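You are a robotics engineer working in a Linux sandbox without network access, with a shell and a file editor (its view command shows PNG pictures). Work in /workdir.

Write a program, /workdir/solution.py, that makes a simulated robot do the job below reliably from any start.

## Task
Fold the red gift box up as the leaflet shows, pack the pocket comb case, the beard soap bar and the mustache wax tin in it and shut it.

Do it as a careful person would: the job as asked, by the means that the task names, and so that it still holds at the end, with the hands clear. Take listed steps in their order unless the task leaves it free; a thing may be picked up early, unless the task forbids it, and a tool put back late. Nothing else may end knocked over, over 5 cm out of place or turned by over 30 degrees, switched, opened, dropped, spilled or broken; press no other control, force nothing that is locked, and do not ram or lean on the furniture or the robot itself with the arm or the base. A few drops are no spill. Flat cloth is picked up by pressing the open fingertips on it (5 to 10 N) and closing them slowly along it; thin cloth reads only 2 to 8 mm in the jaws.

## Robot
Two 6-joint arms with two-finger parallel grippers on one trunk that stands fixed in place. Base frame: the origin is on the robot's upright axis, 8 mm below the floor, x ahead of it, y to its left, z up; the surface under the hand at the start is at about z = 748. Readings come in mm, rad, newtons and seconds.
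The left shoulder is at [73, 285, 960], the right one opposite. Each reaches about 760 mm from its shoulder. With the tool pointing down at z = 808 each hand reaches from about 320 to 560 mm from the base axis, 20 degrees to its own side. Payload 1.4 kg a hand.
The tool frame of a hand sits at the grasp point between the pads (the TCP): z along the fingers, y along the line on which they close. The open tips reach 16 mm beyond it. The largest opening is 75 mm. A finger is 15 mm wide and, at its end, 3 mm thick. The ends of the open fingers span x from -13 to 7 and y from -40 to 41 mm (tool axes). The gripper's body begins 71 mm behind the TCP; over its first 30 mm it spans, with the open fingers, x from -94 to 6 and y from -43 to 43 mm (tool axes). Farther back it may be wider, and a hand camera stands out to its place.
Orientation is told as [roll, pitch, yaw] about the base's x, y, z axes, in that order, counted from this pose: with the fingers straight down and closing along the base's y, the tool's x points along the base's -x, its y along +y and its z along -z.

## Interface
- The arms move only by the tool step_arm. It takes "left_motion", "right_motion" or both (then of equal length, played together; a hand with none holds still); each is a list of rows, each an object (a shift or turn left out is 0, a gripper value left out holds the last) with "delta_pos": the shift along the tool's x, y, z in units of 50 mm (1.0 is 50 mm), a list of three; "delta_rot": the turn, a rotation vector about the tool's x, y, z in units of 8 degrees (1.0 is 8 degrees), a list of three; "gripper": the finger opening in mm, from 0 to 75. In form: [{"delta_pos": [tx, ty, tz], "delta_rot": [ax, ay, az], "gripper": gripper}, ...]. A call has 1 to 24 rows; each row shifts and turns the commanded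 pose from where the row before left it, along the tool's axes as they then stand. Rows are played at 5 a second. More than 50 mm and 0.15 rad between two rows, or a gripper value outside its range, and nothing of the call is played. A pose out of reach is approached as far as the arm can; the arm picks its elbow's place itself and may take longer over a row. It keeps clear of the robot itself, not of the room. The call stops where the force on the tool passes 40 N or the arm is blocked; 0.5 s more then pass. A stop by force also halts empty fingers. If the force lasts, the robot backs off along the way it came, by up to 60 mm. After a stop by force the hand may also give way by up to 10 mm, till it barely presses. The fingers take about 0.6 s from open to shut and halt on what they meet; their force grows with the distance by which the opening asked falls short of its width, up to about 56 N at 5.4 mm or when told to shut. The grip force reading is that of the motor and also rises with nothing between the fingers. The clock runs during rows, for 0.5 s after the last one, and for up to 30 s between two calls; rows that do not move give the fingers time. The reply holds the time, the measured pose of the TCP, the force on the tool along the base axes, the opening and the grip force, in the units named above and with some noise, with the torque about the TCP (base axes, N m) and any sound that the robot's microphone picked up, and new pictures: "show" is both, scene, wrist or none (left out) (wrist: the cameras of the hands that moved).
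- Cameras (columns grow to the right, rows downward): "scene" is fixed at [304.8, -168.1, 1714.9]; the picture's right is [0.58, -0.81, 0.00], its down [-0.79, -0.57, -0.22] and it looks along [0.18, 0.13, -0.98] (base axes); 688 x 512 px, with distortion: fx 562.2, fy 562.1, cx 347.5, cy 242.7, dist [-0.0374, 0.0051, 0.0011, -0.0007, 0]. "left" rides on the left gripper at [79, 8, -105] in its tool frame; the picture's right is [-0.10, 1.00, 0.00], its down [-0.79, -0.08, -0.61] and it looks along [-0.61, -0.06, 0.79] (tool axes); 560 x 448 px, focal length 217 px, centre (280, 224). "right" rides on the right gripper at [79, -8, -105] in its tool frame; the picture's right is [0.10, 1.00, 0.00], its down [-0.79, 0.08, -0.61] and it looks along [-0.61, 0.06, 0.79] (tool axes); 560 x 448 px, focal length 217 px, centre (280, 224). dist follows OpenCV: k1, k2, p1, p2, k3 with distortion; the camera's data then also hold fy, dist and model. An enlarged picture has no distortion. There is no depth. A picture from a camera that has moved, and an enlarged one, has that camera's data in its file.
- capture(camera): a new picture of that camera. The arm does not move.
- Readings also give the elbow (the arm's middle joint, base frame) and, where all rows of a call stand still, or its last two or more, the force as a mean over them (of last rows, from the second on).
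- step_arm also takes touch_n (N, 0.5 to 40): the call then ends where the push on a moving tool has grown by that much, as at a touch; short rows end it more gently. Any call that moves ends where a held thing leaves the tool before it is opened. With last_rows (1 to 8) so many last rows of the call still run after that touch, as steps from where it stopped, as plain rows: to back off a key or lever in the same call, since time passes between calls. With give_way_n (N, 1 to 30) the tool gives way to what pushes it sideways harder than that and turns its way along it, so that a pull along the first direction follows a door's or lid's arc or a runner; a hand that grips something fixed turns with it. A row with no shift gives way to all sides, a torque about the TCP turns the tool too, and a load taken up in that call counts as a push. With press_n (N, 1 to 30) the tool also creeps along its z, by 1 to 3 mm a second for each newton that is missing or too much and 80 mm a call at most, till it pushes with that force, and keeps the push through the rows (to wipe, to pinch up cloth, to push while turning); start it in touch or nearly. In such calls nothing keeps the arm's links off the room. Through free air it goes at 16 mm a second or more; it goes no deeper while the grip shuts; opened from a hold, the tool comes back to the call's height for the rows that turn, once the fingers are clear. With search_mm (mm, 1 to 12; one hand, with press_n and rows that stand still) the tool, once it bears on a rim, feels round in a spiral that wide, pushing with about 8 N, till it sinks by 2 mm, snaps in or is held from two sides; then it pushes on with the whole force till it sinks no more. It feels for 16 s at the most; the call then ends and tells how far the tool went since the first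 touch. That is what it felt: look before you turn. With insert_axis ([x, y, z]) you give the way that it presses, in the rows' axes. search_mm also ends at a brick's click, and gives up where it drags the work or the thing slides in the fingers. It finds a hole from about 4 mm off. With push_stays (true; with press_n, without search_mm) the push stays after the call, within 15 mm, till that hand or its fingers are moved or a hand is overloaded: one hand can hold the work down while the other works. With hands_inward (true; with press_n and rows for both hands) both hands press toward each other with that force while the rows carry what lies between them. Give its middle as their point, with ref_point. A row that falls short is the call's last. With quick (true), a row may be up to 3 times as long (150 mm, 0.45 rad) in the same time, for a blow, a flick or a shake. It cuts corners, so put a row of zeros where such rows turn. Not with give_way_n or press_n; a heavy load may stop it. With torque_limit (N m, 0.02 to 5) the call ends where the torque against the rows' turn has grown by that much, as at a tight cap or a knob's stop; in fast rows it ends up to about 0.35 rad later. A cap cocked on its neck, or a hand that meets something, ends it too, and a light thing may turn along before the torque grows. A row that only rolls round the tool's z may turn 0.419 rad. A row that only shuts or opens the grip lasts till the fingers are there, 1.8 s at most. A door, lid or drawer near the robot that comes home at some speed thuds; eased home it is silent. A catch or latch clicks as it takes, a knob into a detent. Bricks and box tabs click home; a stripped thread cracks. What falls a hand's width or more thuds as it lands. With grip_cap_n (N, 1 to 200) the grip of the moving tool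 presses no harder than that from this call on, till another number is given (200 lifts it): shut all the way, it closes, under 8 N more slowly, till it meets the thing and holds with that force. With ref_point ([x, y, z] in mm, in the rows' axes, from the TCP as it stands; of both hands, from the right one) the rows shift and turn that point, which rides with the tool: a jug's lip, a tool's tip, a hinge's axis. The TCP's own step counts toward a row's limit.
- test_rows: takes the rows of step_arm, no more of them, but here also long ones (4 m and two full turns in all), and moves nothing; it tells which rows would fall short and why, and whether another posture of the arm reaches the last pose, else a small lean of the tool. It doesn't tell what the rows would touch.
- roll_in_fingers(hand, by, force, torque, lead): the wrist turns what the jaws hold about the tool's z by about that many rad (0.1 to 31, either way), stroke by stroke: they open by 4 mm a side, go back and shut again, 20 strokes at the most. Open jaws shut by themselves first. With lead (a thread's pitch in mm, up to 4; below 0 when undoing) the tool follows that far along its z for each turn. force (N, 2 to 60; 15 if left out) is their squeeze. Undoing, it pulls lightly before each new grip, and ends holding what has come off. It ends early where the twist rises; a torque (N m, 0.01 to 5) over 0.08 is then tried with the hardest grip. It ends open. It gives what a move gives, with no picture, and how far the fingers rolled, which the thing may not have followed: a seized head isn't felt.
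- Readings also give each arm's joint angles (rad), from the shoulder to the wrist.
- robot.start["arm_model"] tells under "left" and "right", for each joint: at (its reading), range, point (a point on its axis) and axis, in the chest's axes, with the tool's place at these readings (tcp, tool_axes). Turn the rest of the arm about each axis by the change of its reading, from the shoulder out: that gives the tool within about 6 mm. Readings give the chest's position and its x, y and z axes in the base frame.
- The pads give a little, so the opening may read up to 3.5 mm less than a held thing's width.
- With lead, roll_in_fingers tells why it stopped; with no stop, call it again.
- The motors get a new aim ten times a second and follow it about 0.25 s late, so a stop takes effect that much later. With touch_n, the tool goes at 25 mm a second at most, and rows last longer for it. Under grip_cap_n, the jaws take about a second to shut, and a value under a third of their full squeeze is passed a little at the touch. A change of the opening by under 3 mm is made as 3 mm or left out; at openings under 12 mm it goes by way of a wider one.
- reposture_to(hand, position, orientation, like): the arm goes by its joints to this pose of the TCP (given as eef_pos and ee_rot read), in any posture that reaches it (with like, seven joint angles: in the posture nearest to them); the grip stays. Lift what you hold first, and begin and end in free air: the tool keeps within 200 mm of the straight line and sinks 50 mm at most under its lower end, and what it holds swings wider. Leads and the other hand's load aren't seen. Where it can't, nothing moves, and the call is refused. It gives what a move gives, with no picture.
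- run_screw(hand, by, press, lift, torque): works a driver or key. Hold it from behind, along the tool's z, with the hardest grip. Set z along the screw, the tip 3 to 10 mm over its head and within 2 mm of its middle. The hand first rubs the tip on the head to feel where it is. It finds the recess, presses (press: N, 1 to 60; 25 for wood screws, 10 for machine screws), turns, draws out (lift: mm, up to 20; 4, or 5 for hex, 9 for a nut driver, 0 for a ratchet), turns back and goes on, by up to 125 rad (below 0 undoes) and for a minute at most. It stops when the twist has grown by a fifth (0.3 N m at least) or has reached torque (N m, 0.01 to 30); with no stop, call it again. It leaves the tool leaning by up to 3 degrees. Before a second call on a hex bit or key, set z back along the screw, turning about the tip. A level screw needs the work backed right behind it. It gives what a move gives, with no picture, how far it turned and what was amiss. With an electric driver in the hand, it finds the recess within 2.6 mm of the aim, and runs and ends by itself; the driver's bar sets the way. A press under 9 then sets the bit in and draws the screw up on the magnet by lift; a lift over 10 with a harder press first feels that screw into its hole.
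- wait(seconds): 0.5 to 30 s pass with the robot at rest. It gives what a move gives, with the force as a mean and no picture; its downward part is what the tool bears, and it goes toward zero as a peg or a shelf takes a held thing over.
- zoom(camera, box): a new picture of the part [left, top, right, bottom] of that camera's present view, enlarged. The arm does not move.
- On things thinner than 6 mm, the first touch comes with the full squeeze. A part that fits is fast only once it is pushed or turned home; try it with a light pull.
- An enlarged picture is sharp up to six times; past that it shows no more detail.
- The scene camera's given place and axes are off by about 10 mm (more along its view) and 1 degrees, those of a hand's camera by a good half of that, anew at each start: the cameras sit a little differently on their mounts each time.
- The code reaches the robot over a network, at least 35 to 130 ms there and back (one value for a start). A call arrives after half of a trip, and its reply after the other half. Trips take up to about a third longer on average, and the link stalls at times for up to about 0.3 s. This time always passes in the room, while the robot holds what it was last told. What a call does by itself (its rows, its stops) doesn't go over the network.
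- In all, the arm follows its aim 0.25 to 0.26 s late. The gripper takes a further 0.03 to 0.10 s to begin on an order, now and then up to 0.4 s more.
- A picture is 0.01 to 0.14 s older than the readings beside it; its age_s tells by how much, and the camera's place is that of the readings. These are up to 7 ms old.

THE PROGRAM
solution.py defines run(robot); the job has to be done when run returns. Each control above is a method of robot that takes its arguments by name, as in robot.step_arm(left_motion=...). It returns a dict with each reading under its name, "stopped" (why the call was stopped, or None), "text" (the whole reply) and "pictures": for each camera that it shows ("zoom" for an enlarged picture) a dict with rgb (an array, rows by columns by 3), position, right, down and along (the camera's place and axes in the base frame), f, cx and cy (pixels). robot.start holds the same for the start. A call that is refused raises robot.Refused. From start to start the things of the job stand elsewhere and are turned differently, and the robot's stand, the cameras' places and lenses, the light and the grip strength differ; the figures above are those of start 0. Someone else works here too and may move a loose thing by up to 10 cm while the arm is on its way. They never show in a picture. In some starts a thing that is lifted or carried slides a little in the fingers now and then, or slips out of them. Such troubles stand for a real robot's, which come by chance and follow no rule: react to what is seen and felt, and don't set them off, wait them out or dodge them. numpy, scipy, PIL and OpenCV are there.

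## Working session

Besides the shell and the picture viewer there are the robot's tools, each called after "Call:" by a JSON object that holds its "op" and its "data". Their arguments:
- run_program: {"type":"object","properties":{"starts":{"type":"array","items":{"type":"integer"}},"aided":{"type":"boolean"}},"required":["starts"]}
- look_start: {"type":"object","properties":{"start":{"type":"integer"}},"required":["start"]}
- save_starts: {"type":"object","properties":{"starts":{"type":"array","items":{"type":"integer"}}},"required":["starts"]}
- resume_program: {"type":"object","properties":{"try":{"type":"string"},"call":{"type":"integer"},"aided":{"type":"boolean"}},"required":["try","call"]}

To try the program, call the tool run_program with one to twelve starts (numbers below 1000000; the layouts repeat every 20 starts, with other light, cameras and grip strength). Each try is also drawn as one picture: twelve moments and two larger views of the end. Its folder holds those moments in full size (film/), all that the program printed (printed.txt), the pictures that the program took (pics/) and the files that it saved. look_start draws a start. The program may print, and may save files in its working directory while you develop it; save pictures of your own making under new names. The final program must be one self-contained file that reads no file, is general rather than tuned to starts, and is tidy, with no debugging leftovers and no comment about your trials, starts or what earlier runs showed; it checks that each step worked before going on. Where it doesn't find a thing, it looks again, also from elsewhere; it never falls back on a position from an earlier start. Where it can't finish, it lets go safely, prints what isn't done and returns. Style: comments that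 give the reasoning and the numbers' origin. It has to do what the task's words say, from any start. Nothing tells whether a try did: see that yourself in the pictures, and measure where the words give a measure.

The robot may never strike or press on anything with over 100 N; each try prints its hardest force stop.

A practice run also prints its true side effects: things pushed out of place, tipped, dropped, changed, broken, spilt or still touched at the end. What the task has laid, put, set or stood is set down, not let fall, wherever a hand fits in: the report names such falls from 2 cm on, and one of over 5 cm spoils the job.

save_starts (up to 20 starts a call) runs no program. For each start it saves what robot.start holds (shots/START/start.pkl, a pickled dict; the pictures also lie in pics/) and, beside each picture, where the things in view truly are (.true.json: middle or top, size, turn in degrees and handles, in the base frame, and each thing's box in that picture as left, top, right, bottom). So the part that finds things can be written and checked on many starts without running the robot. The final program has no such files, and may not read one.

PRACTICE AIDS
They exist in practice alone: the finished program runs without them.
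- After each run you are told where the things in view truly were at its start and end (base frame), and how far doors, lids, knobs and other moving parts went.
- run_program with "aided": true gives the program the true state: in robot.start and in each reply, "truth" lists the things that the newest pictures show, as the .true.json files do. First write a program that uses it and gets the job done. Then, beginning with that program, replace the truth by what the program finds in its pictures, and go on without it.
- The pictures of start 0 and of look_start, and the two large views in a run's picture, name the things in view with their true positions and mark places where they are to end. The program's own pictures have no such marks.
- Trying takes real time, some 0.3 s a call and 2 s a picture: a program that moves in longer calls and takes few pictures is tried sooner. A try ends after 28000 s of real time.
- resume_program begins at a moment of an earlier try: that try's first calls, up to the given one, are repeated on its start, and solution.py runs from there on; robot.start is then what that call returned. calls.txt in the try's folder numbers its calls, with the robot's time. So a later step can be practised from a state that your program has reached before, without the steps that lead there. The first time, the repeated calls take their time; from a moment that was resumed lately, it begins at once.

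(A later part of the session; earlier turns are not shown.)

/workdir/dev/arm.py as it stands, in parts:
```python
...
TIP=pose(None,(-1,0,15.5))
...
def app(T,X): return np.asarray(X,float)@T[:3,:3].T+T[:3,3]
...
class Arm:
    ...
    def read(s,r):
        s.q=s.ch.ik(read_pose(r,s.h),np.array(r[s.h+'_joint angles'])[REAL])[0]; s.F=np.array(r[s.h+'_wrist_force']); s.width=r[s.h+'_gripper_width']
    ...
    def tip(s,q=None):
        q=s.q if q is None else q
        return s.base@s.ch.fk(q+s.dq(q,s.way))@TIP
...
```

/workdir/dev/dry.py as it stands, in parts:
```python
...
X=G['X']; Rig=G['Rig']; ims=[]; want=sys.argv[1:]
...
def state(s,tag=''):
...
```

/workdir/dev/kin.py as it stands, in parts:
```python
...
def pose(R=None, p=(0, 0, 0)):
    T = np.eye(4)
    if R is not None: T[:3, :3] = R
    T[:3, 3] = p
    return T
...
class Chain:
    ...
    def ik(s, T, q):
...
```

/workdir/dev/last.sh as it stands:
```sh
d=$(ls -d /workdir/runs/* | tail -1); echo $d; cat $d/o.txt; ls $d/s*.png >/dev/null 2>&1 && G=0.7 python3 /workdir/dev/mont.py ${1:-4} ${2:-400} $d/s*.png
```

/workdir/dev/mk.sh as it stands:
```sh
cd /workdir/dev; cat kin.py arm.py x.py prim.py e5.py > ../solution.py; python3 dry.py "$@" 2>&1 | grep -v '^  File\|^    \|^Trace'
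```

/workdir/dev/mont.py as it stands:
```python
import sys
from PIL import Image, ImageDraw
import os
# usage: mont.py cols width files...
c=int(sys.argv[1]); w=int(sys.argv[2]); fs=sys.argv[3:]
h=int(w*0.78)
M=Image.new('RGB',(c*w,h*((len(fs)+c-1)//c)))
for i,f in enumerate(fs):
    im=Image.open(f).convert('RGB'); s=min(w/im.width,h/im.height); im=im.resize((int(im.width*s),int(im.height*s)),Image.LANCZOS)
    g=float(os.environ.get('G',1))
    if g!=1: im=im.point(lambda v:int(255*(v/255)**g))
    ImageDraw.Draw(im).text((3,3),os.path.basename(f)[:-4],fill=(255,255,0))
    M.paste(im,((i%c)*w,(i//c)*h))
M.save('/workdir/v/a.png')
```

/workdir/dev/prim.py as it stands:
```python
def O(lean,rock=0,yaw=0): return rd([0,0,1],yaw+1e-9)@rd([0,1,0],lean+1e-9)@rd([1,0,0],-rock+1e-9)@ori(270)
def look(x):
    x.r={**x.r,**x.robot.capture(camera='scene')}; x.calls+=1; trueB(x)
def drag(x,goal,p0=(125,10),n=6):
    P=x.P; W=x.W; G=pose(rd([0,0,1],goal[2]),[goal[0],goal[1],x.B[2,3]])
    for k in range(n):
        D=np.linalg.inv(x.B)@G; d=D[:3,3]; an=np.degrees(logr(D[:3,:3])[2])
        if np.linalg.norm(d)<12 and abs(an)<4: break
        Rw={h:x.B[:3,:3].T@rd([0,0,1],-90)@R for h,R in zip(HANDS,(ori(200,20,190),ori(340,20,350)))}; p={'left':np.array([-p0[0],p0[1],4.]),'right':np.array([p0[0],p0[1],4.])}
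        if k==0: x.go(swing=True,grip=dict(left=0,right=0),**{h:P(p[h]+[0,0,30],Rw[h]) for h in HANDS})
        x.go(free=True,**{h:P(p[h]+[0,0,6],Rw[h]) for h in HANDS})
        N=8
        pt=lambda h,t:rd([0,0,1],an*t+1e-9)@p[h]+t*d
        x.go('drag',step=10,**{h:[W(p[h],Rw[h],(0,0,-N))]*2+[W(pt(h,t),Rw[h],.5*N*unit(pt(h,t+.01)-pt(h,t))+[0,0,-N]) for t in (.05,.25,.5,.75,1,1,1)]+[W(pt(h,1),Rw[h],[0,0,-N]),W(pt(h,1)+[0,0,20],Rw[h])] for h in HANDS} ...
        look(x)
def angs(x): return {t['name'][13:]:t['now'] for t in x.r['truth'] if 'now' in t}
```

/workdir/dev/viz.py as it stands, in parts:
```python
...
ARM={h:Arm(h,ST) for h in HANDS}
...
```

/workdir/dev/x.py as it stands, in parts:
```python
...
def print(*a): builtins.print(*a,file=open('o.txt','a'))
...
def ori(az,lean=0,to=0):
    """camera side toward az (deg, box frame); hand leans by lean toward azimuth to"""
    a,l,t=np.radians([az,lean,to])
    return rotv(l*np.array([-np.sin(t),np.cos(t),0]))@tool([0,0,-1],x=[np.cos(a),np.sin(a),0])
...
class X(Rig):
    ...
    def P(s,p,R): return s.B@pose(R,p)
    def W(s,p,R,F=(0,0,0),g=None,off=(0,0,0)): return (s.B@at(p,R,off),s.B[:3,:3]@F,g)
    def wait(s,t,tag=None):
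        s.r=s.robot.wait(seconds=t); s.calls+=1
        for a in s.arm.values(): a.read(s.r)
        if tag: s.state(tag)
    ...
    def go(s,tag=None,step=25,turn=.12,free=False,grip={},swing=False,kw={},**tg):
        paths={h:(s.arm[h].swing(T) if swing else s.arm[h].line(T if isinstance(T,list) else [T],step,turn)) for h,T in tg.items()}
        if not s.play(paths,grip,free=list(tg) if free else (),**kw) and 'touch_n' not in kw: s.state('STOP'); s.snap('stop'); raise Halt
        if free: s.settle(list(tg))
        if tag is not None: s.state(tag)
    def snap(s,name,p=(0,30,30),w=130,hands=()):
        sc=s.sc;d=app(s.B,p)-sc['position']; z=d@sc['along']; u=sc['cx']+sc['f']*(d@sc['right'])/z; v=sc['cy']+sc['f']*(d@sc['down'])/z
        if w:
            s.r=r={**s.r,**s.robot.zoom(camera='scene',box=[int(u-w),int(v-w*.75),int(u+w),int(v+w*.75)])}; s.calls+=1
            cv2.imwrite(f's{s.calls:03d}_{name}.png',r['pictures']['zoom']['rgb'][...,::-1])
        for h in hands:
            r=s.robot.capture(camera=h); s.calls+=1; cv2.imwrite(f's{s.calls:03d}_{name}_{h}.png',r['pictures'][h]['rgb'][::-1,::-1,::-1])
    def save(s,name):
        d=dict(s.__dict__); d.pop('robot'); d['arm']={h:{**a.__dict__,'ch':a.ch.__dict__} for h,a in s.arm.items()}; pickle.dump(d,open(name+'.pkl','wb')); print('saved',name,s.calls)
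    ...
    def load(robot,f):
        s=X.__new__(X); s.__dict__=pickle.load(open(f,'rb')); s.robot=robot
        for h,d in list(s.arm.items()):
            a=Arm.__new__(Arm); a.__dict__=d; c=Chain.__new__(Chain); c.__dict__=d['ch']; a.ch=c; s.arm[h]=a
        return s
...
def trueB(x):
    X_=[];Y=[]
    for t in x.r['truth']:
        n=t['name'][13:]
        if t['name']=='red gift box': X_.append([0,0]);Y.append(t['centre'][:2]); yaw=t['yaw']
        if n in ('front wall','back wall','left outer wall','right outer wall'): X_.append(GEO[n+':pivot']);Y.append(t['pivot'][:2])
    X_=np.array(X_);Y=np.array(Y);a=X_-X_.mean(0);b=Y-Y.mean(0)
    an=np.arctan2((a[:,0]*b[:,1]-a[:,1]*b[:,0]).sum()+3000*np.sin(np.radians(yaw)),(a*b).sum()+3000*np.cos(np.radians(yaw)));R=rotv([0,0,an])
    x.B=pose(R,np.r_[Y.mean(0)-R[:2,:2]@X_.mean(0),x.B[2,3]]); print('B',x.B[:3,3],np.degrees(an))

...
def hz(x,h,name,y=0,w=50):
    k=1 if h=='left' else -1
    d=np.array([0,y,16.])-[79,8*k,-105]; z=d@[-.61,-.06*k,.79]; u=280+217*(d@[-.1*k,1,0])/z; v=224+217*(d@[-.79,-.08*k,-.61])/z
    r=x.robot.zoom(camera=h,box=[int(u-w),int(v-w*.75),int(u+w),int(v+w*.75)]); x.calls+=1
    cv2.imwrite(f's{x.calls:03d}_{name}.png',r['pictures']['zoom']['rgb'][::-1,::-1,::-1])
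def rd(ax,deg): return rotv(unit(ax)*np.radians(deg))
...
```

View /workdir/v/a.png

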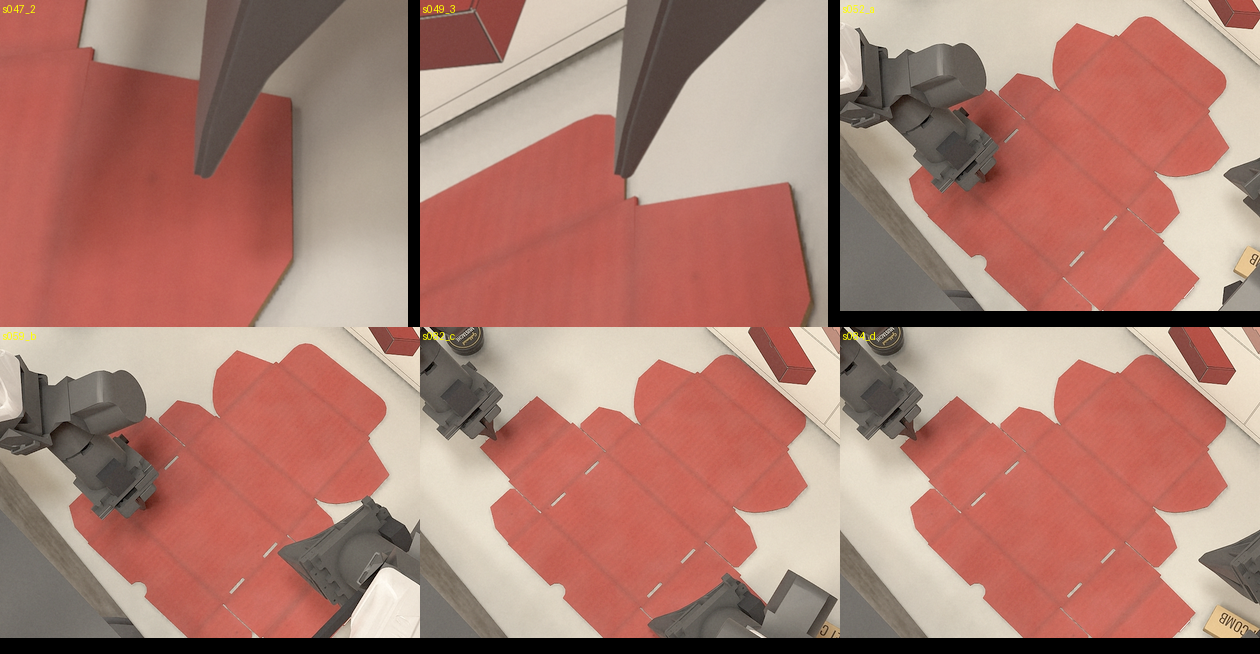

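```bash
cd /workdir/dev; cat > e5.py <<'EOF'
def run(robot):
    x=X.load(robot,'/workdir/runs/021_start2/a.pkl'); P=x.P; W=x.W
    RL=ori(180,40,190); RL2=ori(190,40,215)
    x.go(left=[W([-68,-42,3],RL),W([-68,-42,25],RL),W([-10,178,25],RL2),W([-10,178,10],RL2)],free=True)
    x.go('hold',step=4,left=[W([-10,178,3],RL2,(0,0,-3))]*3+[W([-10,178,3],RL2,(0,0,-10))],kw=dict(show='scene'))
    off=(6,-20,0); R=O(8,-20,-4)
    Q=lambda u,z,F=(0,0,0):W([u,180,z],R,F,40,off); N=3.5;D=3
    x.go(right=[Q(138,16),Q(133.5,6)],free=True,kw=dict(show='both'))
    x.go('edge',step=4,right=[Q(132.5,0,(0,0,-D))]*2+[Q(129.5,0,(-N-.6*D,0,-D))]*2+[Q(129.5,0,(-N,0,-D))])
    x.go('1',step=3,right=[Q(129.5,0,(-N,0,0)),Q(128,12,(-N,0,0))])
    x.go('2',step=3,right=[Q(124,21,(-2.5,0,0)),Q(112,28,(-1.5,0,0))]); hz(x,'right','2',-20)
    x.wait(3)
    x.go('rel',right=[Q(135,28),Q(140,50)],left=[W([-10,178,3],RL2),W([-10,178,25],RL2),W([-65,-35,25],RL),W([-65,-35,10],RL)],free=True)
    x.go('hold',step=4,left=[W([-65,-35,3],RL,(0,0,-3))]*3+[W([-65,-35,3],RL,(0,0,-10))])
    x.save('b')
    def arc(t,R,N=3,u=129.5,r=122,off=off,d=0,D=0):
        x.ang={'back':t}; c,s=np.cos(np.radians(t)),np.sin(np.radians(t))
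        return W([u,56+r*c+d*s,r*s-d*c],R,(-N,0,-D),off=off)
    R=O(45,-5); A=lambda t,u=102,D=0:arc(t,R,0,u,122,(5,0,0),0,D)
    x.go('out',right=[A(20,150),A(2,140)],grip=dict(right=0),free=True)
    x.go('under',step=5,right=[A(2,118),A(5,108),A(10)]); hz(x,'right','3',0)
    for t in (30,60,90,108):
        x.go('t%d'%t,step=15,right=[A(t-15),A(t)])
    x.wait(5)
    x.snap('b')
    x.go('rel',step=15,right=[A(90),A(75),A(55),A(55,180)])
    x.go('leave',left=[W([-65,-35,3],RL),W([-80,-42,20],RL),W([-160,-20,35],RL)],right=A(90,220))
    x.save('c')
    look(x); drag(x,(385,0,-90),(170,-10))
    x.go(swing=True,left=P([-65,-35,25],RL),right=A(80,220)[0])
    x.go(left=P([-65,-35,10],RL),free=True)
    x.go('hold',step=4,left=[W([-65,-35,3],RL,(0,0,-3))]*3+[W([-65,-35,3],RL,(0,0,-10))])
    x.go('in',right=[A(48,180),A(48)])
    x.save('d')
    x.go('t108',step=15,right=[A(65),A(80),A(95),A(108,D=1.5)],kw=dict(show='scene'))
    x.go('leave',left=[W([-65,-35,3],RL),W([-80,-35,20],RL),W([-190,-35,25],RL)])
    for t in (125,145,168):
        x.go('t%d'%t,step=15,right=[A(t-10,D=1.5),A(t,D=1.5)])
    x.wait(10,'held'); x.snap('c')
    x.go('rel',step=15,right=[A(t) for t in (150,135,120,105,90)]+[A(85,180)])
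    x.snap('d'); x.state(); x.save('e')
EOF
sh mk.sh | grep 'WARN\|rror\|Unre'
```

```text
(no output)
```

Call:
{"op": "resume_program", "data": {"try": "runs/021_start2", "call": 41, "aided": true}}

```text
start 2: the program ran to its end; ended at 154 s after 59 calls; force stops 0; side effects: none; picture: runs/027_start2/film.png
truly, at the start (base frame, mm): red gift box middle [294.0, -11.0, 740.0], turned -96.0 degrees; pocket comb case middle [451.0, -274.0, 747.0], turned 103.0 degrees; red gift box inside top [298.0, -12.0, 741.0], turned -96.0 degrees; beard soap bar middle [376.0, -442.0, 749.0], turned -41.0 degrees; mustache wax tin middle [416.0, 338.0, 748.0], turned 178.0 degrees; red gift box front wall middle [210.0, -2.0, 740.0], turned to 0.0 degrees (shut 90.0, open 0.0); red gift box left outer wall middle [306.0, 106.0, 740.0], turned to -0.0 degrees (shut 90.0, open 0.0); red gift box left front ear middle [223.0, 107.0, 740.0], turned to -0.0 degrees (shut 90.0, open 0.0); red gift box left wall top middle [310.0, 137.0, 740.0], turned to 0.0 degrees (shut 90.0, open 0.0); red gift box right wall top middle [279.0, -159.0, 740.0], turned to 0.0 degrees (shut 90.0, open 0.0); red gift box right inner wall middle [276.0, -190.0, 740.0], turned to 0.0 degrees (shut 90.0, open 0.0); red gift box back wall middle [379.0, -20.0, 740.0], turned to -0.0 degrees (shut 90.0, open 0.0); red gift box right outer wall middle [282.0, -128.0, 740.0], turned to -0.0 degrees (shut 90.0, open 0.0); red gift box left back ear middle [389.0, 90.0, 740.0], turned to 0.0 degrees (shut 90.0, open 0.0); red gift box left inner wall middle [313.0, 167.0, 740.0], turned to 0.0 degrees (shut 90.0, open 0.0); red gift box right back ear middle [366.0,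 -130.0, 740.0], turned to 0.0 degrees (shut 90.0, open 0.0)
truly, at the end (base frame, mm): red gift box middle [377.0, -1.0, 740.0], turned -91.0 degrees; pocket comb case middle [451.0, -274.0, 747.0], turned 103.0 degrees; red gift box inside top [381.0, -1.0, 741.0], turned -91.0 degrees; beard soap bar middle [376.0, -442.0, 749.0], turned -41.0 degrees; mustache wax tin middle [416.0, 338.0, 748.0], turned 178.0 degrees; red gift box left inner wall middle [379.0, 178.0, 740.0], turned to 0.1 degrees (shut 90.0, open 0.0); red gift box left wall top middle [379.0, 148.0, 740.0], turned to -0.1 degrees (shut 90.0, open 0.0); red gift box left outer wall middle [378.0, 116.0, 740.0], turned to 0.0 degrees (shut 90.0, open 0.0); red gift box left front ear middle [295.0, 111.0, 740.0], turned to 0.0 degrees (shut 90.0, open 0.0); red gift box right inner wall middle [374.0, -181.0, 740.0], turned to 0.1 degrees (shut 90.0, open 0.0); red gift box right wall top middle [375.0, -150.0, 740.0], turned to -0.1 degrees (shut 90.0, open 0.0); red gift box right back ear middle [459.0, -113.0, 740.0], turned to 0.0 degrees (shut 90.0, open 0.0); red gift box left back ear middle [462.0, 108.0, 740.0], turned to 0.0 degrees (shut 90.0, open 0.0); red gift box right outer wall middle [375.0, -119.0, 740.0], turned to 0.0 degrees (shut 90.0, open 0.0); red gift box right lid wing middle [546.0, -105.0, 740.0], turned to 0.0 degrees (shut 90.0, open 0.0); red gift box front wall middle [292.0, 0.0, 740.0], turned to 0.0 degrees (shut 90.0, open 0.0)
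truly, parts that move: red gift box front wall turns from 90 (shut) to 0 (open) degrees: 0 at the start, 0 to 0 on the way, 0 at the end; red gift box left outer wall turns from 90 (shut) to 0 (open) degrees: -0 at the start, -0 to -0 on the way, 0 at the end; red gift box left front ear turns from 90 (shut) to 0 (open) degrees: -0 at the start, -0 to -0 on the way, 0 at the end; red gift box left wall top turns from 90 (shut) to 0 (open) degrees: 0 at the start, -0.1 to 0.2 on the way, -0.1 at the end; red gift box right wall top turns from 90 (shut) to 0 (open) degrees: 0 at the start, -0.1 to 0.3 on the way, -0.1 at the end; red gift box right inner wall turns from 90 (shut) to 0 (open) degrees: 0 at the start, 0 to 0.1 on the way, 0.1 at the end; red gift box back wall turns from 90 (shut) to 0 (open) degrees: -0 at the start, -0 to -0 on the way, -0 at the end; red gift box right outer wall turns from 90 (shut) to 0 (open) degrees: -0 at the start, -0 to -0 on the way, 0 at the end
```

```bash
sh /workdir/dev/last.sh 3 420
```

```text
/workdir/runs/027_start2
47 hold L[-13.9 174.3   2.4] F[-2 -3 12] R[121.4 178.9  50.9] F[ 1 -2 -1] box[-1  0  1] y-90 t0
53 edge L[-13.9 174.3   2.3] F[-2 -3 12] R[107.7 183.4   5.1] F[ 2 -2  4] box[-1  0  1] y-90 t0
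54 1 L[-13.9 174.3   2.3] F[-3 -3 14] R[106.9 183.8  12.8] F[ 3  0 -2] box[-1  0  1] y-90 t0 Rlg=7
55 2 L[-13.9 174.3   2.4] F[-1 -3 14] R[ 82.8 186.6  34.4] F[ 1 -1  0] box[-1  0  1] y-90 t0
62 rel L[-64.4 -36.9   9.4] F[-1 -1  0] R[119.9 186.4  55.3] F[0 2 0] box[-1  1  1] y-90 t0
63 hold L[-65.7 -39.6   4.6] F[-4 -3 19] R[119.8 186.4  55.3] F[-1  1  0] box[0 1 1] y-90 t0
saved b 63
68 out L[-65.7 -39.5   4.7] F[-3 -2 16] R[138.2 182.5   2.4] F[ 0  2 -2] box[0 1 1] y-90 t0
69 under L[-65.9 -39.1   4.7] F[-3 -3 16] R[104.2 179.7  18.3] F[ 0  3 -1] box[-1  2  1] y-89 t0
71 t30 L[-65.8 -39.1   4.7] F[-3 -2 16] R[101.6 165.5  59.6] F[-1  2  0] box[-1  2  1] y-89 t0
72 t60 L[-65.8 -39.1   4.7] F[-2 -2 17] R[102.7 120.7 105.4] F[ 0  3 -1] box[-1  2  1] y-89 t0
73 t90 L[-65.8 -39.    4.7] F[-3 -2 17] R[102.1  60.5 122.4] F[0 1 0] box[-1  2  1] y-89 t0
74 t108 L[-65.8 -39.    4.7] F[-2 -2 16] R[102.6  22.5 117.5] F[0 1 0] box[-1  2  1] y-89 t0
77 rel L[-65.6 -39.    4.7] F[-3 -1 16] R[178.9 128.8  99.5] F[ 0 -1  0] box[0 2 1] y-89 t0
78 leave L[-160.1  -16.5   38.1] F[ 0  0 -2] R[220.   59.7 121.4] F[-1  1  0] box[0 2 1] y-89 t0
saved c 78
B [326.1  -2.  739. ] -89.41681814250012
82 drag L[-169.3   53.    25.5] F[0 2 0] R[167.   47.2  24.3] F[ 1  0 -2] box[ 0 51  1] y-91 t0
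B [376.6  -1.  739. ] -90.97848164287812
90 hold L[-66.8 -38.8   4.7] F[-3 -1 17] R[220.5  81.2 119.7] F[-1 -1  1] box[0 0 1] y-91 t0
91 in L[-66.7 -38.9   4.8] F[-3 -2 17] R[103.3 139.1  88.5] F[0 1 0] box[0 0 1] y-91 t0
saved d 91
92 t108 L[-66.6 -38.8   4.7] F[-4 -2 17] R[104.6  20.5 110.1] F[ 1  2 -2] box[0 0 1] y-91 t0
93 leave L[-187.6  -34.8   26. ] F[-1 -1 -1] R[104.6  20.3 109.9] F[-1  1  0] box[0 0 1] y-91 t0
94 t125 L[-187.7  -34.7   26.1] F[-1  0 -2] R[104.  -11.5  95.4] F[1 1 0] box[0 0 1] y-91 t0
95 t145 L[-187.7  -34.7   26.1] F[1 0 0] R[104.7 -42.2  64.7] F[ 1  1 -1] box[0 0 1] y-91 t0
96 t168 L[-187.7  -34.7   26.1] F[2 0 0] R[105.  -63.4  21.4] F[1 1 2] box[0 0 1] y-91 t0
97 held L[-187.7  -34.7   26.1] F[ 1  0 -1] R[105.  -63.4  21.4] F[0 1 1] box[0 0 1] y-91 t0
99 rel L[-187.7  -34.7   26.1] F[ 0  0 -1] R[177.6  69.4 119.2] F[-1 -2  0] box[0 0 1] y-91 t0
100  L[-187.7  -34.7   26.1] F[ 0  0 -1] R[177.6  69.4 119.2] F[-1 -2  0] box[0 0 1] y-91 t0
saved e 100
```

View /workdir/v/a.png

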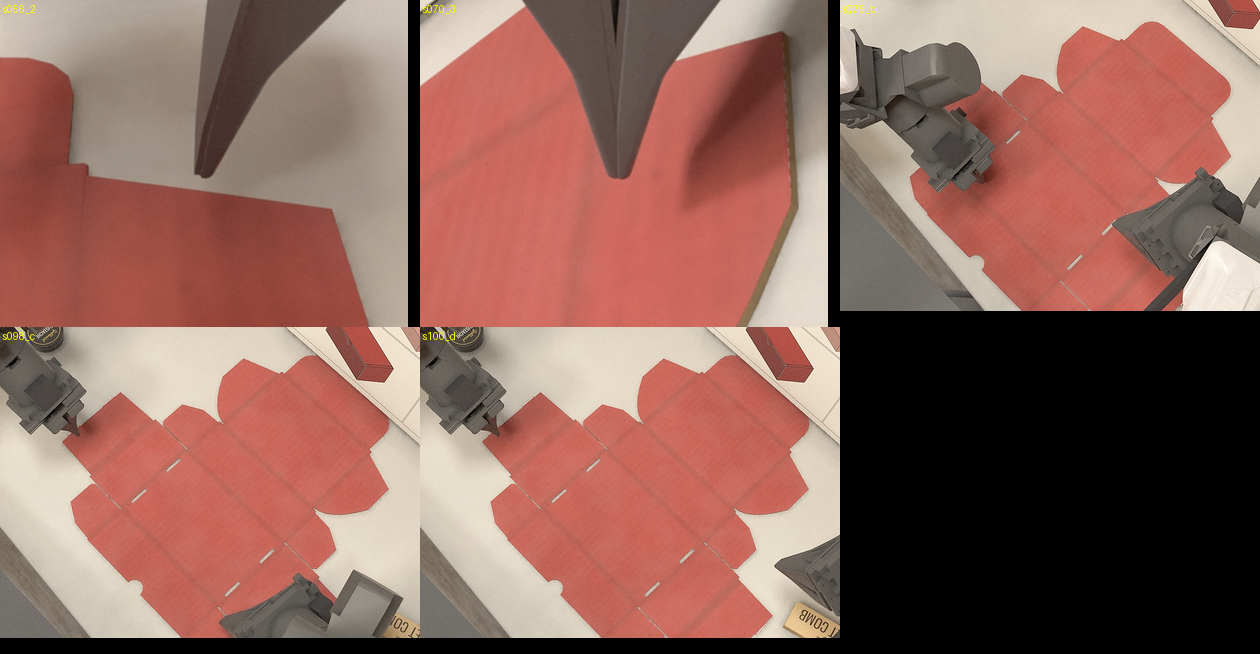

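```bash
cd /workdir/dev; cat > e5.py <<'EOF'
def run(robot):
    x=X.load(robot,'/workdir/runs/021_start2/a.pkl'); P=x.P; W=x.W; a=x.arm['right']
    RL=ori(180,40,190); RL2=ori(190,40,215)
    x.go(left=[W([-68,-42,3],RL),W([-68,-42,25],RL),W([-10,178,25],RL2),W([-10,178,10],RL2)],free=True)
    x.go('hold',step=4,left=[W([-10,178,3],RL2,(0,0,-3))]*3+[W([-10,178,3],RL2,(0,0,-14))],kw=dict(show='both'))
    x.save('a')
    V=[(8,-20,4,40,0),(8,-20,4,8,-20),(8,-20,4,8,10),(4,-20,4,40,-20),(4,-10,6,40,0),(4,-2,4,40,0)]
    for lean,rock,N,l2,r2 in V:
      for k in range(3):
        off=(6,-20,0); R=O(lean,rock,-4); R2=O(l2,r2,-4+8*(r2>rock)); D=3; o=[]; Bi=np.linalg.inv(x.B)
        Q=lambda u,z,F=(0,0,0),R=R:W([u,180,z],R,F,40,off)
        def note(): o.extend([app(Bi@a.tip(),off)[::2],'%.0f'%angs(x).get('right lid wing',-9)])
        x.go(right=[Q(138,20),Q(133.5,6)],free=True)
        x.go(step=4,right=[Q(132.5,0,(0,0,-D))]*2+[Q(129.5,0,(-N-.6*D,0,-D))]*2+[Q(129.5,0,(-N,0,-D))]); note()
        x.go(step=3,right=[Q(129.5,0,(-N,0,0)),Q(129,9,(-N,0,0))]); note()
        x.go(step=3,right=[Q(128,12,(-N,0,0),R2)]); note()
        x.go(step=3,right=[Q(124,21,(-N*.8,0,0),R2)]); note()
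        x.go(step=3,right=[Q(114,25,(-N*.5,0,0),R2)]); note()
        print(lean,rock,N,l2,r2,'|',*o)
        x.go(right=[Q(140,20,R=R2),Q(140,50),Q(112,50),Q(122,2,(0,0,-3))]); x.wait(15); x.go(right=Q(125,20)); trueB(x)
    x.state()
EOF
sh mk.sh | grep 'WARN\|rror\|Unre' | sort | uniq | head; sed -i "s/; print('B',x.B\[:3,3\],np.degrees(an))//" x.py; sh mk.sh >/dev/null
```

```text
sol.Unreachable: right 11.0 [0.3 1.6 0.1 1.6 1.4 0.2] [ 509. -109.  753.]
```

Call:
{"op": "resume_program", "data": {"try": "runs/021_start2", "call": 41, "aided": true}}

```text
start 2: the program crashed; ended at 249 s after 88 calls; force stops 0; side effects: gift box lid is still touched; gift box right dust is still touched; picture: runs/028_start2/film.png
truly, at the start (base frame, mm): red gift box middle [294.0, -11.0, 740.0], turned -96.0 degrees; pocket comb case middle [451.0, -274.0, 747.0], turned 103.0 degrees; red gift box inside top [298.0, -12.0, 741.0], turned -96.0 degrees; beard soap bar middle [376.0, -442.0, 749.0], turned -41.0 degrees; mustache wax tin middle [416.0, 338.0, 748.0], turned 178.0 degrees; red gift box front wall middle [210.0, -2.0, 740.0], turned to 0.0 degrees (shut 90.0, open 0.0); red gift box left outer wall middle [306.0, 106.0, 740.0], turned to -0.0 degrees (shut 90.0, open 0.0); red gift box left front ear middle [223.0, 107.0, 740.0], turned to -0.0 degrees (shut 90.0, open 0.0); red gift box left wall top middle [310.0, 137.0, 740.0], turned to 0.0 degrees (shut 90.0, open 0.0); red gift box right wall top middle [279.0, -159.0, 740.0], turned to 0.0 degrees (shut 90.0, open 0.0); red gift box right inner wall middle [276.0, -190.0, 740.0], turned to 0.0 degrees (shut 90.0, open 0.0); red gift box back wall middle [379.0, -20.0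, 740.0], turned to -0.0 degrees (shut 90.0, open 0.0); red gift box right outer wall middle [282.0, -128.0, 740.0], turned to -0.0 degrees (shut 90.0, open 0.0); red gift box left back ear middle [389.0, 90.0, 740.0], turned to 0.0 degrees (shut 90.0, open 0.0); red gift box left inner wall middle [313.0, 167.0, 740.0], turned to 0.0 degrees (shut 90.0, open 0.0); red gift box right back ear middle [366.0, -130.0, 740.0], turned to 0.0 degrees (shut 90.0, open 0.0)
truly, at the end (base frame, mm): red gift box middle [324.0, -1.0, 740.0], turned -90.0 degrees; pocket comb case middle [451.0, -274.0, 747.0], turned 103.0 degrees; red gift box inside top [328.0, -1.0, 741.0], turned -90.0 degrees; beard soap bar middle [376.0, -442.0, 749.0], turned -41.0 degrees; red gift box right lid wing middle [495.0, -102.0, 745.0], turned to 13.6 degrees (shut 90.0, open 0.0); red gift box lid middle [493.0, -1.0, 740.0], turned to 0.0 degrees (shut 90.0, open 0.0); red gift box tuck flap middle [574.0, -1.0, 740.0], turned to 0.1 degrees (shut 90.0, open 0.0); red gift box left lid wing middle [495.0, 100.0, 740.0], turned to 0.1 degrees (shut 90.0, open 0.0); red gift box back wall middle [409.0, -1.0, 740.0], turned to -0.0 degrees (shut 90.0, open 0.0); red gift box right back ear middle [408.0, -112.0, 740.0], turned to 0.0 degrees (shut 90.0, open 0.0); red gift box left back ear middle [408.0, 109.0, 740.0], turned to 0.0 degrees (shut 90.0, open 0.0); red gift box right outer wall middle [324.0, -119.0, 740.0], turned to -0.0 degrees (shut 90.0, open 0.0); red gift box right wall top middle [324.0, -150.0, 740.0], turned to 0.3 degrees (shut 90.0, open 0.0); red gift box right inner wall middle [324.0, -181.0, 741.0], turned to -0.0 degrees (shut 90.0, open 0.0); red gift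 box left outer wall middle [324.0, 116.0, 740.0], turned to 0.0 degrees (shut 90.0, open 0.0); red gift box left wall top middle [324.0, 148.0, 740.0], turned to 0.2 degrees (shut 90.0, open 0.0)
truly, parts that move: red gift box front wall turns from 90 (shut) to 0 (open) degrees: 0 at the start, 0 to 0 on the way, 0 at the end; red gift box left outer wall turns from 90 (shut) to 0 (open) degrees: -0 at the start, -0 to -0 on the way, 0 at the end; red gift box left front ear turns from 90 (shut) to 0 (open) degrees: -0 at the start, -0 to -0 on the way, 0 at the end; red gift box left wall top turns from 90 (shut) to 0 (open) degrees: 0 at the start, 0 to 0.2 on the way, 0.2 at the end; red gift box right wall top turns from 90 (shut) to 0 (open) degrees: 0 at the start, 0 to 0.3 on the way, 0.3 at the end; red gift box right inner wall turns from 90 (shut) to 0 (open) degrees: 0 at the start, 0 to 0 on the way, -0 at the end; red gift box back wall turns from 90 (shut) to 0 (open) degrees: -0 at the start, -0 to -0 on the way, -0 at the end; red gift box right outer wall turns from 90 (shut) to 0 (open) degrees: -0 at the start, -0 to -0 on the way, -0 at the end
Traceback (most recent call last):
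  File "solution.py", line 250, in run
    x.go(step=3,right=[Q(128,12,(-N,0,0),R2)]); note()
    ~~~~^^^^^^^^^^^^^^^^^^^^^^^^^^^^^^^^^^^^^^
  File "solution.py", line 179, in go
    paths={h:(s.arm[h].swing(T) if swing else s.arm[h].line(T if isinstance(T,list) else [T],step,turn)) for h,T in tg.items()}
                                              ~~~~~~~~~~~~~^^^^^^^^^^^^^^^^^^^^^^^^^^^^^^^^^^^^^^^^^^^^
  File "solution.py", line 100, in line
    t=(i+1)/n; q=s.solve(between(A,B,t),q); out.append((q,FA+t*(FB-FA),gA+t*(gB-gA)))
                 ~~~~~~~^^^^^^^^^^^^^^^^^^
  File "solution.py", line 91, in solve
    if e>1: raise Unreachable(f'{s.h} {e:.1f} {np.round(qt,2)} {np.round(T[:3,3])}')
            ^^^^^^^^^^^^^^^^^^^^^^^^^^^^^^^^^^^^^^^^^^^^^^^^^^^^^^^^^^^^^^^^^^^^^^^^
<run_path>.Unreachable: right 12.0 [0.3 1.6 0.1 1.6 1.4 0.2] [ 508. -109.  753.]
```

```bash
sh /workdir/dev/last.sh 3 420
```

```text
/workdir/runs/028_start2
47 hold L[-13.3 174.1   0.9] F[-3 -3 17] R[121.4 178.9  50.9] F[ 1 -3  0] box[-1  0  1] y-90 t0
saved a 47
8 -20 4 40 0 | [126.3   0.4] 0 [126.1   5.1] 4 [106.7  19.1] 0 [107.5  24.3] 0 [104.   28.9] 0
8 -20 4 40 0 | [127.    0.4] 0 [126.9   5. ] 4 [107.4  18.9] 0 [108.2  24.1] 0 [103.8  30.1] 0
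8 -20 4 40 0 | [127.1   0.2] 0 [126.8   5.2] 4 [108.1  20.2] 0 [107.7  25.3] 0 [104.4  27. ] 0
8 -20 4 8 -20 | [127.1   0.2] 0 [126.9   3.9] 2 [126.7   8.2] 8 [107.3  23.3] 0 [100.9  28.3] 0
8 -20 4 8 -20 | [127.5   0.2] 0 [127.    5.5] 4 [126.5  10.1] 10 [124.6  18. ] 19 [122.3  23.1] 26
8 -20 4 8 -20 | [126.8   0.3] 5 [126.2   6.9] 11 [124.9  11.1] 16 [122.8  18.4] 25 [119.4  24.3] 34
```

```bash
cd /workdir/dev; cat > e5.py <<'EOF'
def run(robot):
    x=X.load(robot,'/workdir/runs/021_start2/a.pkl'); P=x.P; W=x.W; a=x.arm['right']
    Z=rd([0,0,1],70.4); E=np.array([106,209.4,0])
    V=[(4,12,4,-25,40),(4,20,4,-25,40),(4,-15,4,15,40),(4,12,3,-25,75),(0,12,4,-25,40)]
    x.go(right=P([130,180,50],Z@O(4,0)),kw=dict(show='both'))
    for lean,rock,N,r2,g in V:
      for k in range(3):
        sg=np.sign(rock); off=(-5*sg,-g/2,0); R=Z@O(lean,rock,4*sg); R1=Z@O(lean,r2*.7,4*sg); R2=Z@O(lean+4,r2,-6*sg); D=3; o=[]; Bi=np.linalg.inv(x.B@pose(Z,E))
        Q=lambda u,z,F=(0,0,0),R=R:W(E+Z@[u,0,z],R,Z@F,g,off)
        def note(): o.extend([app(Bi@a.tip(),off)[::2],'%.0f'%angs(x).get('back wall',-9)])
        x.go(right=[Q(8,20),Q(4,6)],free=True)
        x.go(step=4,right=[Q(3,0,(0,0,-D))]*2+[Q(0,0,(-N-.6*D,0,-D))]*2+[Q(0,0,(-N,0,-D))]); note()
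        x.go(step=3,right=[Q(0,0,(-N,0,0)),Q(0,9,(-N,0,0))]); note()
        x.go(step=3,right=[Q(0,15,(-N,0,0),R1),Q(-1,18,(-N,0,0),R2)]); note()
        if k==0: hz(x,'right','r',-g/2,30)
        x.wait(3)
        x.go(step=5,right=[Q(-3,33,(-N,0,0),R2)]); note()
        print(lean,rock,N,r2,g,'|',*o)
        x.go(right=[Q(10,20,R=R2),Q(10,30)]); x.wait(3); trueB(x)
    x.state()
EOF
sh mk.sh | grep 'WARN\|rror\|Unre' | sort | uniq | head
```

```text
sol.Unreachable: right 27.3 [ 0.5  1.4  0.5  1.4  1.7 -0.8] [ 520. -110.  761.]
```

```bash
cd /workdir/dev; cat > r1.py <<'EOF'
from viz import *
exec(open('prim.py').read())
a=ARM['right']; print(a.ch.lim.T.round(2).tolist(), a.ch.q0.round(2)); print(a.ch.pt, a.ch.ax)
PAR=pickle.load(open('par2.pkl','rb')); print(np.degrees(PAR[2,'right'][0]),PAR[2,'right'][1][:3,3])
def reach(h,R,y,z=741):
    a=ARM[h]; ok=[]
    for x in range(200,720,10):
        T=pose(rd([0,0,1],-90)@R,[x,y,z]); q,e=a.ch.ik(T@np.linalg.inv(TIP),a.ch.q0*[1,1,1,1,1,0])
        m=np.minimum(q-a.ch.lim[:,0],a.ch.lim[:,1]-q)
        if e<1 and m.min()>.07: ok.append(x); last=m.argmin()+1
    return (ok[0],ok[-1],int(last)) if ok else None
Z=rd([0,0,1],70.4)
for lean in (0,4,8):
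    print(lean,[(r,reach('right',Z@O(lean,r),-105)) for r in (-40,-25,-10,0,12,20)])
    print(' side',[(r,reach('right',O(lean,r),-110)) for r in (-40,-25,-10,0,12,20)])
EOF
python3 r1.py
```

```text
[[-2.58, -1.54, 0.03, -1.54, 0.03, -2.06], [3.02, 2.06, 3.05, 1.54, 3.11, 2.06]] [0.5 0.1 1.7 1.3 1.6 0.5]
[[  60.  -300.   919.1]
 [  77.9 -291.1  960. ]
 [ 107.9 -276.4 1221.9]
 [ 334.1 -164.8 1219.7]
 [ 370.1 -147.1 1146. ]
 [ 334.8 -164.1 1110.4]] [[ 0.   0.   1. ]
 [-0.4  0.9  0. ]
 [-0.4  0.9  0. ]
 [-0.4  0.9  0. ]
 [-0.9 -0.4 -0. ]
 [ 0.   0.  -1. ]]
[ 0.  -0.  -0.5  4.6 -0.4 -0.7] [32.7  4.2 -4.7]
0 [(-40, (210, 640, 3)), (-25, (200, 600, 3)), (-10, (200, 560, 3)), (0, (200, 520, 4)), (12, (200, 480, 4)), (20, (200, 440, 4))]
 side [(-40, (200, 690, 3)), (-25, (200, 630, 3)), (-10, (200, 560, 3)), (0, (200, 510, 4)), (12, (200, 460, 4)), (20, (200, 420, 4))]
4 [(-40, (200, 620, 3)), (-25, (200, 590, 3)), (-10, (200, 540, 4)), (0, (200, 510, 4)), (12, (200, 460, 4)), (20, (200, 420, 4))]
 side [(-40, (200, 700, 3)), (-25, (200, 630, 3)), (-10, (200, 570, 3)), (0, (200, 520, 4)), (12, (200, 470, 4)), (20, (200, 430, 4))]
8 [(-40, (200, 610, 3)), (-25, (200, 570, 4)), (-10, (200, 530, 4)), (0, (200, 490, 4)), (12, (200, 450, 4)), (20, (200, 410, 4))]
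 side [(-40, (200, 700, 3)), (-25, (200, 640, 3)), (-10, (200, 570, 3)), (0, (200, 530, 4)), (12, (200, 470, 4)), (20, (200, 430, 4))]
```

```bash
cd /workdir/dev; cat >> prim.py <<'EOF'
MY=np.diag([1,-1,1.])
def OE(nu,k,lean,rock=0,yaw=0):
    R=O(lean,rock,yaw); return rd([0,0,1],nu+1e-9)@(R if k>0 else MY@R@MY)
def hold(x,h,p,R,N=12,swing=False):
    a=x.arm[h]; T=np.linalg.inv(x.B)@a.tip(a.goal); p=np.r_[p,3.]
    if a.force[2]<-1: x.go(**{h:[x.W(T[:3,3],T[:3,:3]),x.W(T[:3,3]+[0,0,25],T[:3,:3])]})
    x.go(swing=swing,**{h:x.P(p+[0,0,25],R)}); x.go(free=True,**{h:x.P(p+[0,0,7],R)})
    x.go(step=4,**{h:[x.W(p,R,(0,0,-3))]*3+[x.W(p,R,(0,0,-N))]})
def pop(x,h,name,E,nu,k,L,N=6,ws=(10,20,35,50),g=75,lean=4,rock=-20,dl=0,step=4):
    a=x.arm[h]; Z=rd([0,0,1],nu+1e-9); E=np.r_[E,0.]; off=(6,-k*g/2,0); R=OE(nu,k,lean,rock,-4); D=3; o=[]; Bi=np.linalg.inv(x.B@pose(Z,E))
    Q=lambda u,z,F=(0,0,0),R=R:x.W(E+Z@[u,0,z],R,Z@F,g,off)
    def note(): o.extend([app(Bi@a.tip(),off)[::2],'%.0f'%angs(x).get(name,-9)])
    x.go(swing=True,grip={h:g},**{h:Q(8,40)[0]})
    x.go(free=True,kw=dict(show='wrist'),**{h:[Q(4,6)]})
    x.go(step=4,**{h:[Q(3,0,(0,0,-D))]*2+[Q(0,0,(-4-.6*D,0,-D))]*2+[Q(0,0,(-N,0,-D))]}); note()
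    pts=[Q(0,0,(-N,0,0))]
    for w in ws:
        c,s=np.cos(np.radians(w)),np.sin(np.radians(w)); R2=OE(nu,k,lean+dl*w,rock,-4)
        x.go(step=step,**{h:pts+[Q(L*c-L,L*s,(-N*c,0,-N*s),R2)]}); note(); pts=[]
    x.go(**{h:[Q(L*c-L,L*s,R=R2),Q(10,L*s),Q(10,60)]}); note()
    print(name,N,'|',*o)
EOF
cat > e5.py <<'EOF'
def run(robot):
    x=X.load(robot,'/workdir/runs/028_start2/a.pkl'); P=x.P; W=x.W; a=x.arm['right']; trueB(x)
    RL=ori(190,40,215); RR=ori(350,40,325)
    pop(x,'right','right lid wing',(129.5,180),0,1,49.5)
    hold(x,'left',(-10,85),RL,14); trueB(x)
    pop(x,'right','right back ear',(137.4,80),0,1,51,5)
    x.go(left=[W([-10,85,3],RL),W([-10,85,25],RL),W([-200,85,45],RL)])
    hold(x,'right',(10,180),RR,14,True); look(x)
    pop(x,'left','left lid wing',(-129.5,180),180,-1,49.5)
    hold(x,'right',(10,85),RR,14); trueB(x)
    pop(x,'left','left back ear',(-137.4,80),180,-1,51,5)
    x.state()
EOF
sh mk.sh | grep 'WARN\|rror\|Unre' | sort | uniq | head
```

```text
   WARN rows 3 joint (59, 'r3') gap (11.8, 6, 3) body 97 low 31
   WARN rows 3 joint (65, 'r4') gap (8.8, 2, 3) body 195 low 32
   WARN rows 4 joint (50, 'l4') gap (0.7, 7, 8) body 198 low 31
   WARN rows 4 joint (53, 'l4') gap (7.8, 7, 8) body 197 low 31
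   WARN rows 4 joint (60, 'r3') gap (2.4, 6, 3) body 99 low 31
   WARN rows 4 joint (60, 'r4') gap (0.1, 3, 3) body 198 low 32
   WARN rows 4 joint (62, 'r3') gap (0.5, 2, 2) body 102 low 31
   WARN rows 4 joint (62, 'r4') gap (0.4, 2, 3) body 197 low 32
   WARN rows 4 joint (63, 'l4') gap (0.6, 7, 8) body 102 low 31
   WARN rows 4 joint (66, 'l4') gap (8.6, 7, 8) body 99 low 31
```

```bash
cd /workdir/dev; sed -i 's/g=75,lean=4,rock=-20/g=50,lean=6,rock=-20/' prim.py; sed -i "s/(-10,85)/(-30,85)/; s/\[-10,85/[-30,85/g; s/(10,180)/(30,180)/; s/(10,85)/(30,85)/; s/^    pop(x,'right','right lid wing'/    hold(x,'left',(-30,180),RL,14); trueB(x)\n&/" e5.py; sh mk.sh | grep 'WARN\|rror\|Unre' | sort | uniq | head
```

```text
(no output)
```

Call:
{"op": "resume_program", "data": {"try": "runs/028_start2", "call": 47, "aided": true}}

```text
start 2: the program ran to its end; ended at 156 s after 77 calls; force stops 0; side effects: gift box back is still touched; picture: runs/029_start2/film.png
truly, at the start (base frame, mm): red gift box middle [294.0, -11.0, 740.0], turned -96.0 degrees; pocket comb case middle [451.0, -274.0, 747.0], turned 103.0 degrees; red gift box inside top [298.0, -12.0, 741.0], turned -96.0 degrees; beard soap bar middle [376.0, -442.0, 749.0], turned -41.0 degrees; mustache wax tin middle [416.0, 338.0, 748.0], turned 178.0 degrees; red gift box front wall middle [210.0, -2.0, 740.0], turned to 0.0 degrees (shut 90.0, open 0.0); red gift box left outer wall middle [306.0, 106.0, 740.0], turned to -0.0 degrees (shut 90.0, open 0.0); red gift box left front ear middle [223.0, 107.0, 740.0], turned to -0.0 degrees (shut 90.0, open 0.0); red gift box left wall top middle [310.0, 137.0, 740.0], turned to 0.0 degrees (shut 90.0, open 0.0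); red gift box right wall top middle [279.0, -159.0, 740.0], turned to 0.0 degrees (shut 90.0, open 0.0); red gift box right inner wall middle [276.0, -190.0, 740.0], turned to 0.0 degrees (shut 90.0, open 0.0); red gift box back wall middle [379.0, -20.0, 740.0], turned to -0.0 degrees (shut 90.0, open 0.0); red gift box right outer wall middle [282.0, -128.0, 740.0], turned to -0.0 degrees (shut 90.0, open 0.0); red gift box left back ear middle [389.0, 90.0, 740.0], turned to 0.0 degrees (shut 90.0, open 0.0); red gift box left inner wall middle [313.0, 167.0, 740.0], turned to 0.0 degrees (shut 90.0, open 0.0); red gift box right back ear middle [366.0, -130.0, 740.0], turned to 0.0 degrees (shut 90.0, open 0.0)
truly, at the end (base frame, mm): red gift box middle [336.0, 1.0, 740.0], turned -90.0 degrees; pocket comb case middle [451.0, -274.0, 747.0], turned 103.0 degrees; red gift box inside top [340.0, 1.0, 741.0], turned -90.0 degrees; beard soap bar middle [376.0, -442.0, 749.0], turned -41.0 degrees; mustache wax tin middle [416.0, 338.0, 748.0], turned 178.0 degrees; red gift box back wall middle [421.0, 1.0, 740.0], turned to 0.0 degrees (shut 90.0, open 0.0); red gift box right back ear middle [419.0, -109.0, 745.0], turned to 11.9 degrees (shut 90.0, open 0.0); red gift box left back ear middle [420.0, 111.0, 746.0], turned to 12.5 degrees (shut 90.0, open 0.0); red gift box lid middle [505.0, 1.0, 740.0], turned to 0.0 degrees (shut 90.0, open 0.0); red gift box right outer wall middle [336.0, -116.0, 740.0], turned to 0.0 degrees (shut 90.0, open 0.0); red gift box right lid wing middle [507.0, -101.0, 744.0], turned to 8.4 degrees (shut 90.0, open 0.0); red gift box left outer wall middle [337.0, 119.0, 740.0], turned to 0.0 degrees (shut 90.0, open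 0.0); red gift box left wall top middle [337.0, 150.0, 740.0], turned to 0.2 degrees (shut 90.0, open 0.0); red gift box left lid wing middle [507.0, 102.0, 746.0], turned to 14.3 degrees (shut 90.0, open 0.0); red gift box left inner wall middle [337.0, 181.0, 741.0], turned to -0.0 degrees (shut 90.0, open 0.0); red gift box right inner wall middle [336.0, -178.0, 741.0], turned to -0.0 degrees (shut 90.0, open 0.0)
truly, parts that move: red gift box front wall turns from 90 (shut) to 0 (open) degrees: 0 at the start, 0 to 0 on the way, 0 at the end; red gift box left outer wall turns from 90 (shut) to 0 (open) degrees: -0 at the start, -0 to -0 on the way, 0 at the end; red gift box left front ear turns from 90 (shut) to 0 (open) degrees: -0 at the start, -0 to -0 on the way, 0 at the end; red gift box left wall top turns from 90 (shut) to 0 (open) degrees: 0 at the start, 0 to 0.2 on the way, 0.2 at the end; red gift box right wall top turns from 90 (shut) to 0 (open) degrees: 0 at the start, 0 to 0.3 on the way, 0.3 at the end; red gift box right inner wall turns from 90 (shut) to 0 (open) degrees: 0 at the start, 0 to 0 on the way, -0 at the end; red gift box back wall turns from 90 (shut) to 0 (open) degrees: -0 at the start, -0 to -0 on the way, 0 at the end; red gift box right outer wall turns from 90 (shut) to 0 (open) degrees: -0 at the start, -0 to -0 on the way, 0 at the end
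```

```bash
sh /workdir/dev/last.sh 3 420
```

```text
/workdir/runs/029_start2
right lid wing 6 | [-4.5 -0.1] -0 [-5.2  1.5] 0 [-5.2  7.6] 7 [-6.5 16.4] 18 [-10.1  24.4] 29 [ 8.5 57.6] 8
right back ear 5 | [-2.1  0.8] 0 [-2.5  5.8] 4 [-3.5 13.5] 13 [-7.6 25.2] 28 [-22.3  32.8] 12 [ 8.5 58.3] 12
left lid wing 6 | [-3.8 -1. ] 0 [-3.9  4.3] 6 [-4.6 10.3] 13 [-8.2 20.7] 26 [-13.5  29.9] 39 [ 9.1 57.7] 14
left back ear 5 | [-3.2 -0.2] -0 [-3.8  6.9] 8 [-5.4 15.1] 17 [-9.8 25.8] 30 [-30.9  35.2] 12 [ 7.2 61.9] 12
124  L[-120.3   88.3   66.6] F[ 0 -1 -1] R[30.3 77.1  7.2] F[ 2 -2 20] box[0 0 1] y-90 t0 Lbe=12 Llg=14 Rbe=11 Rlg=8
```

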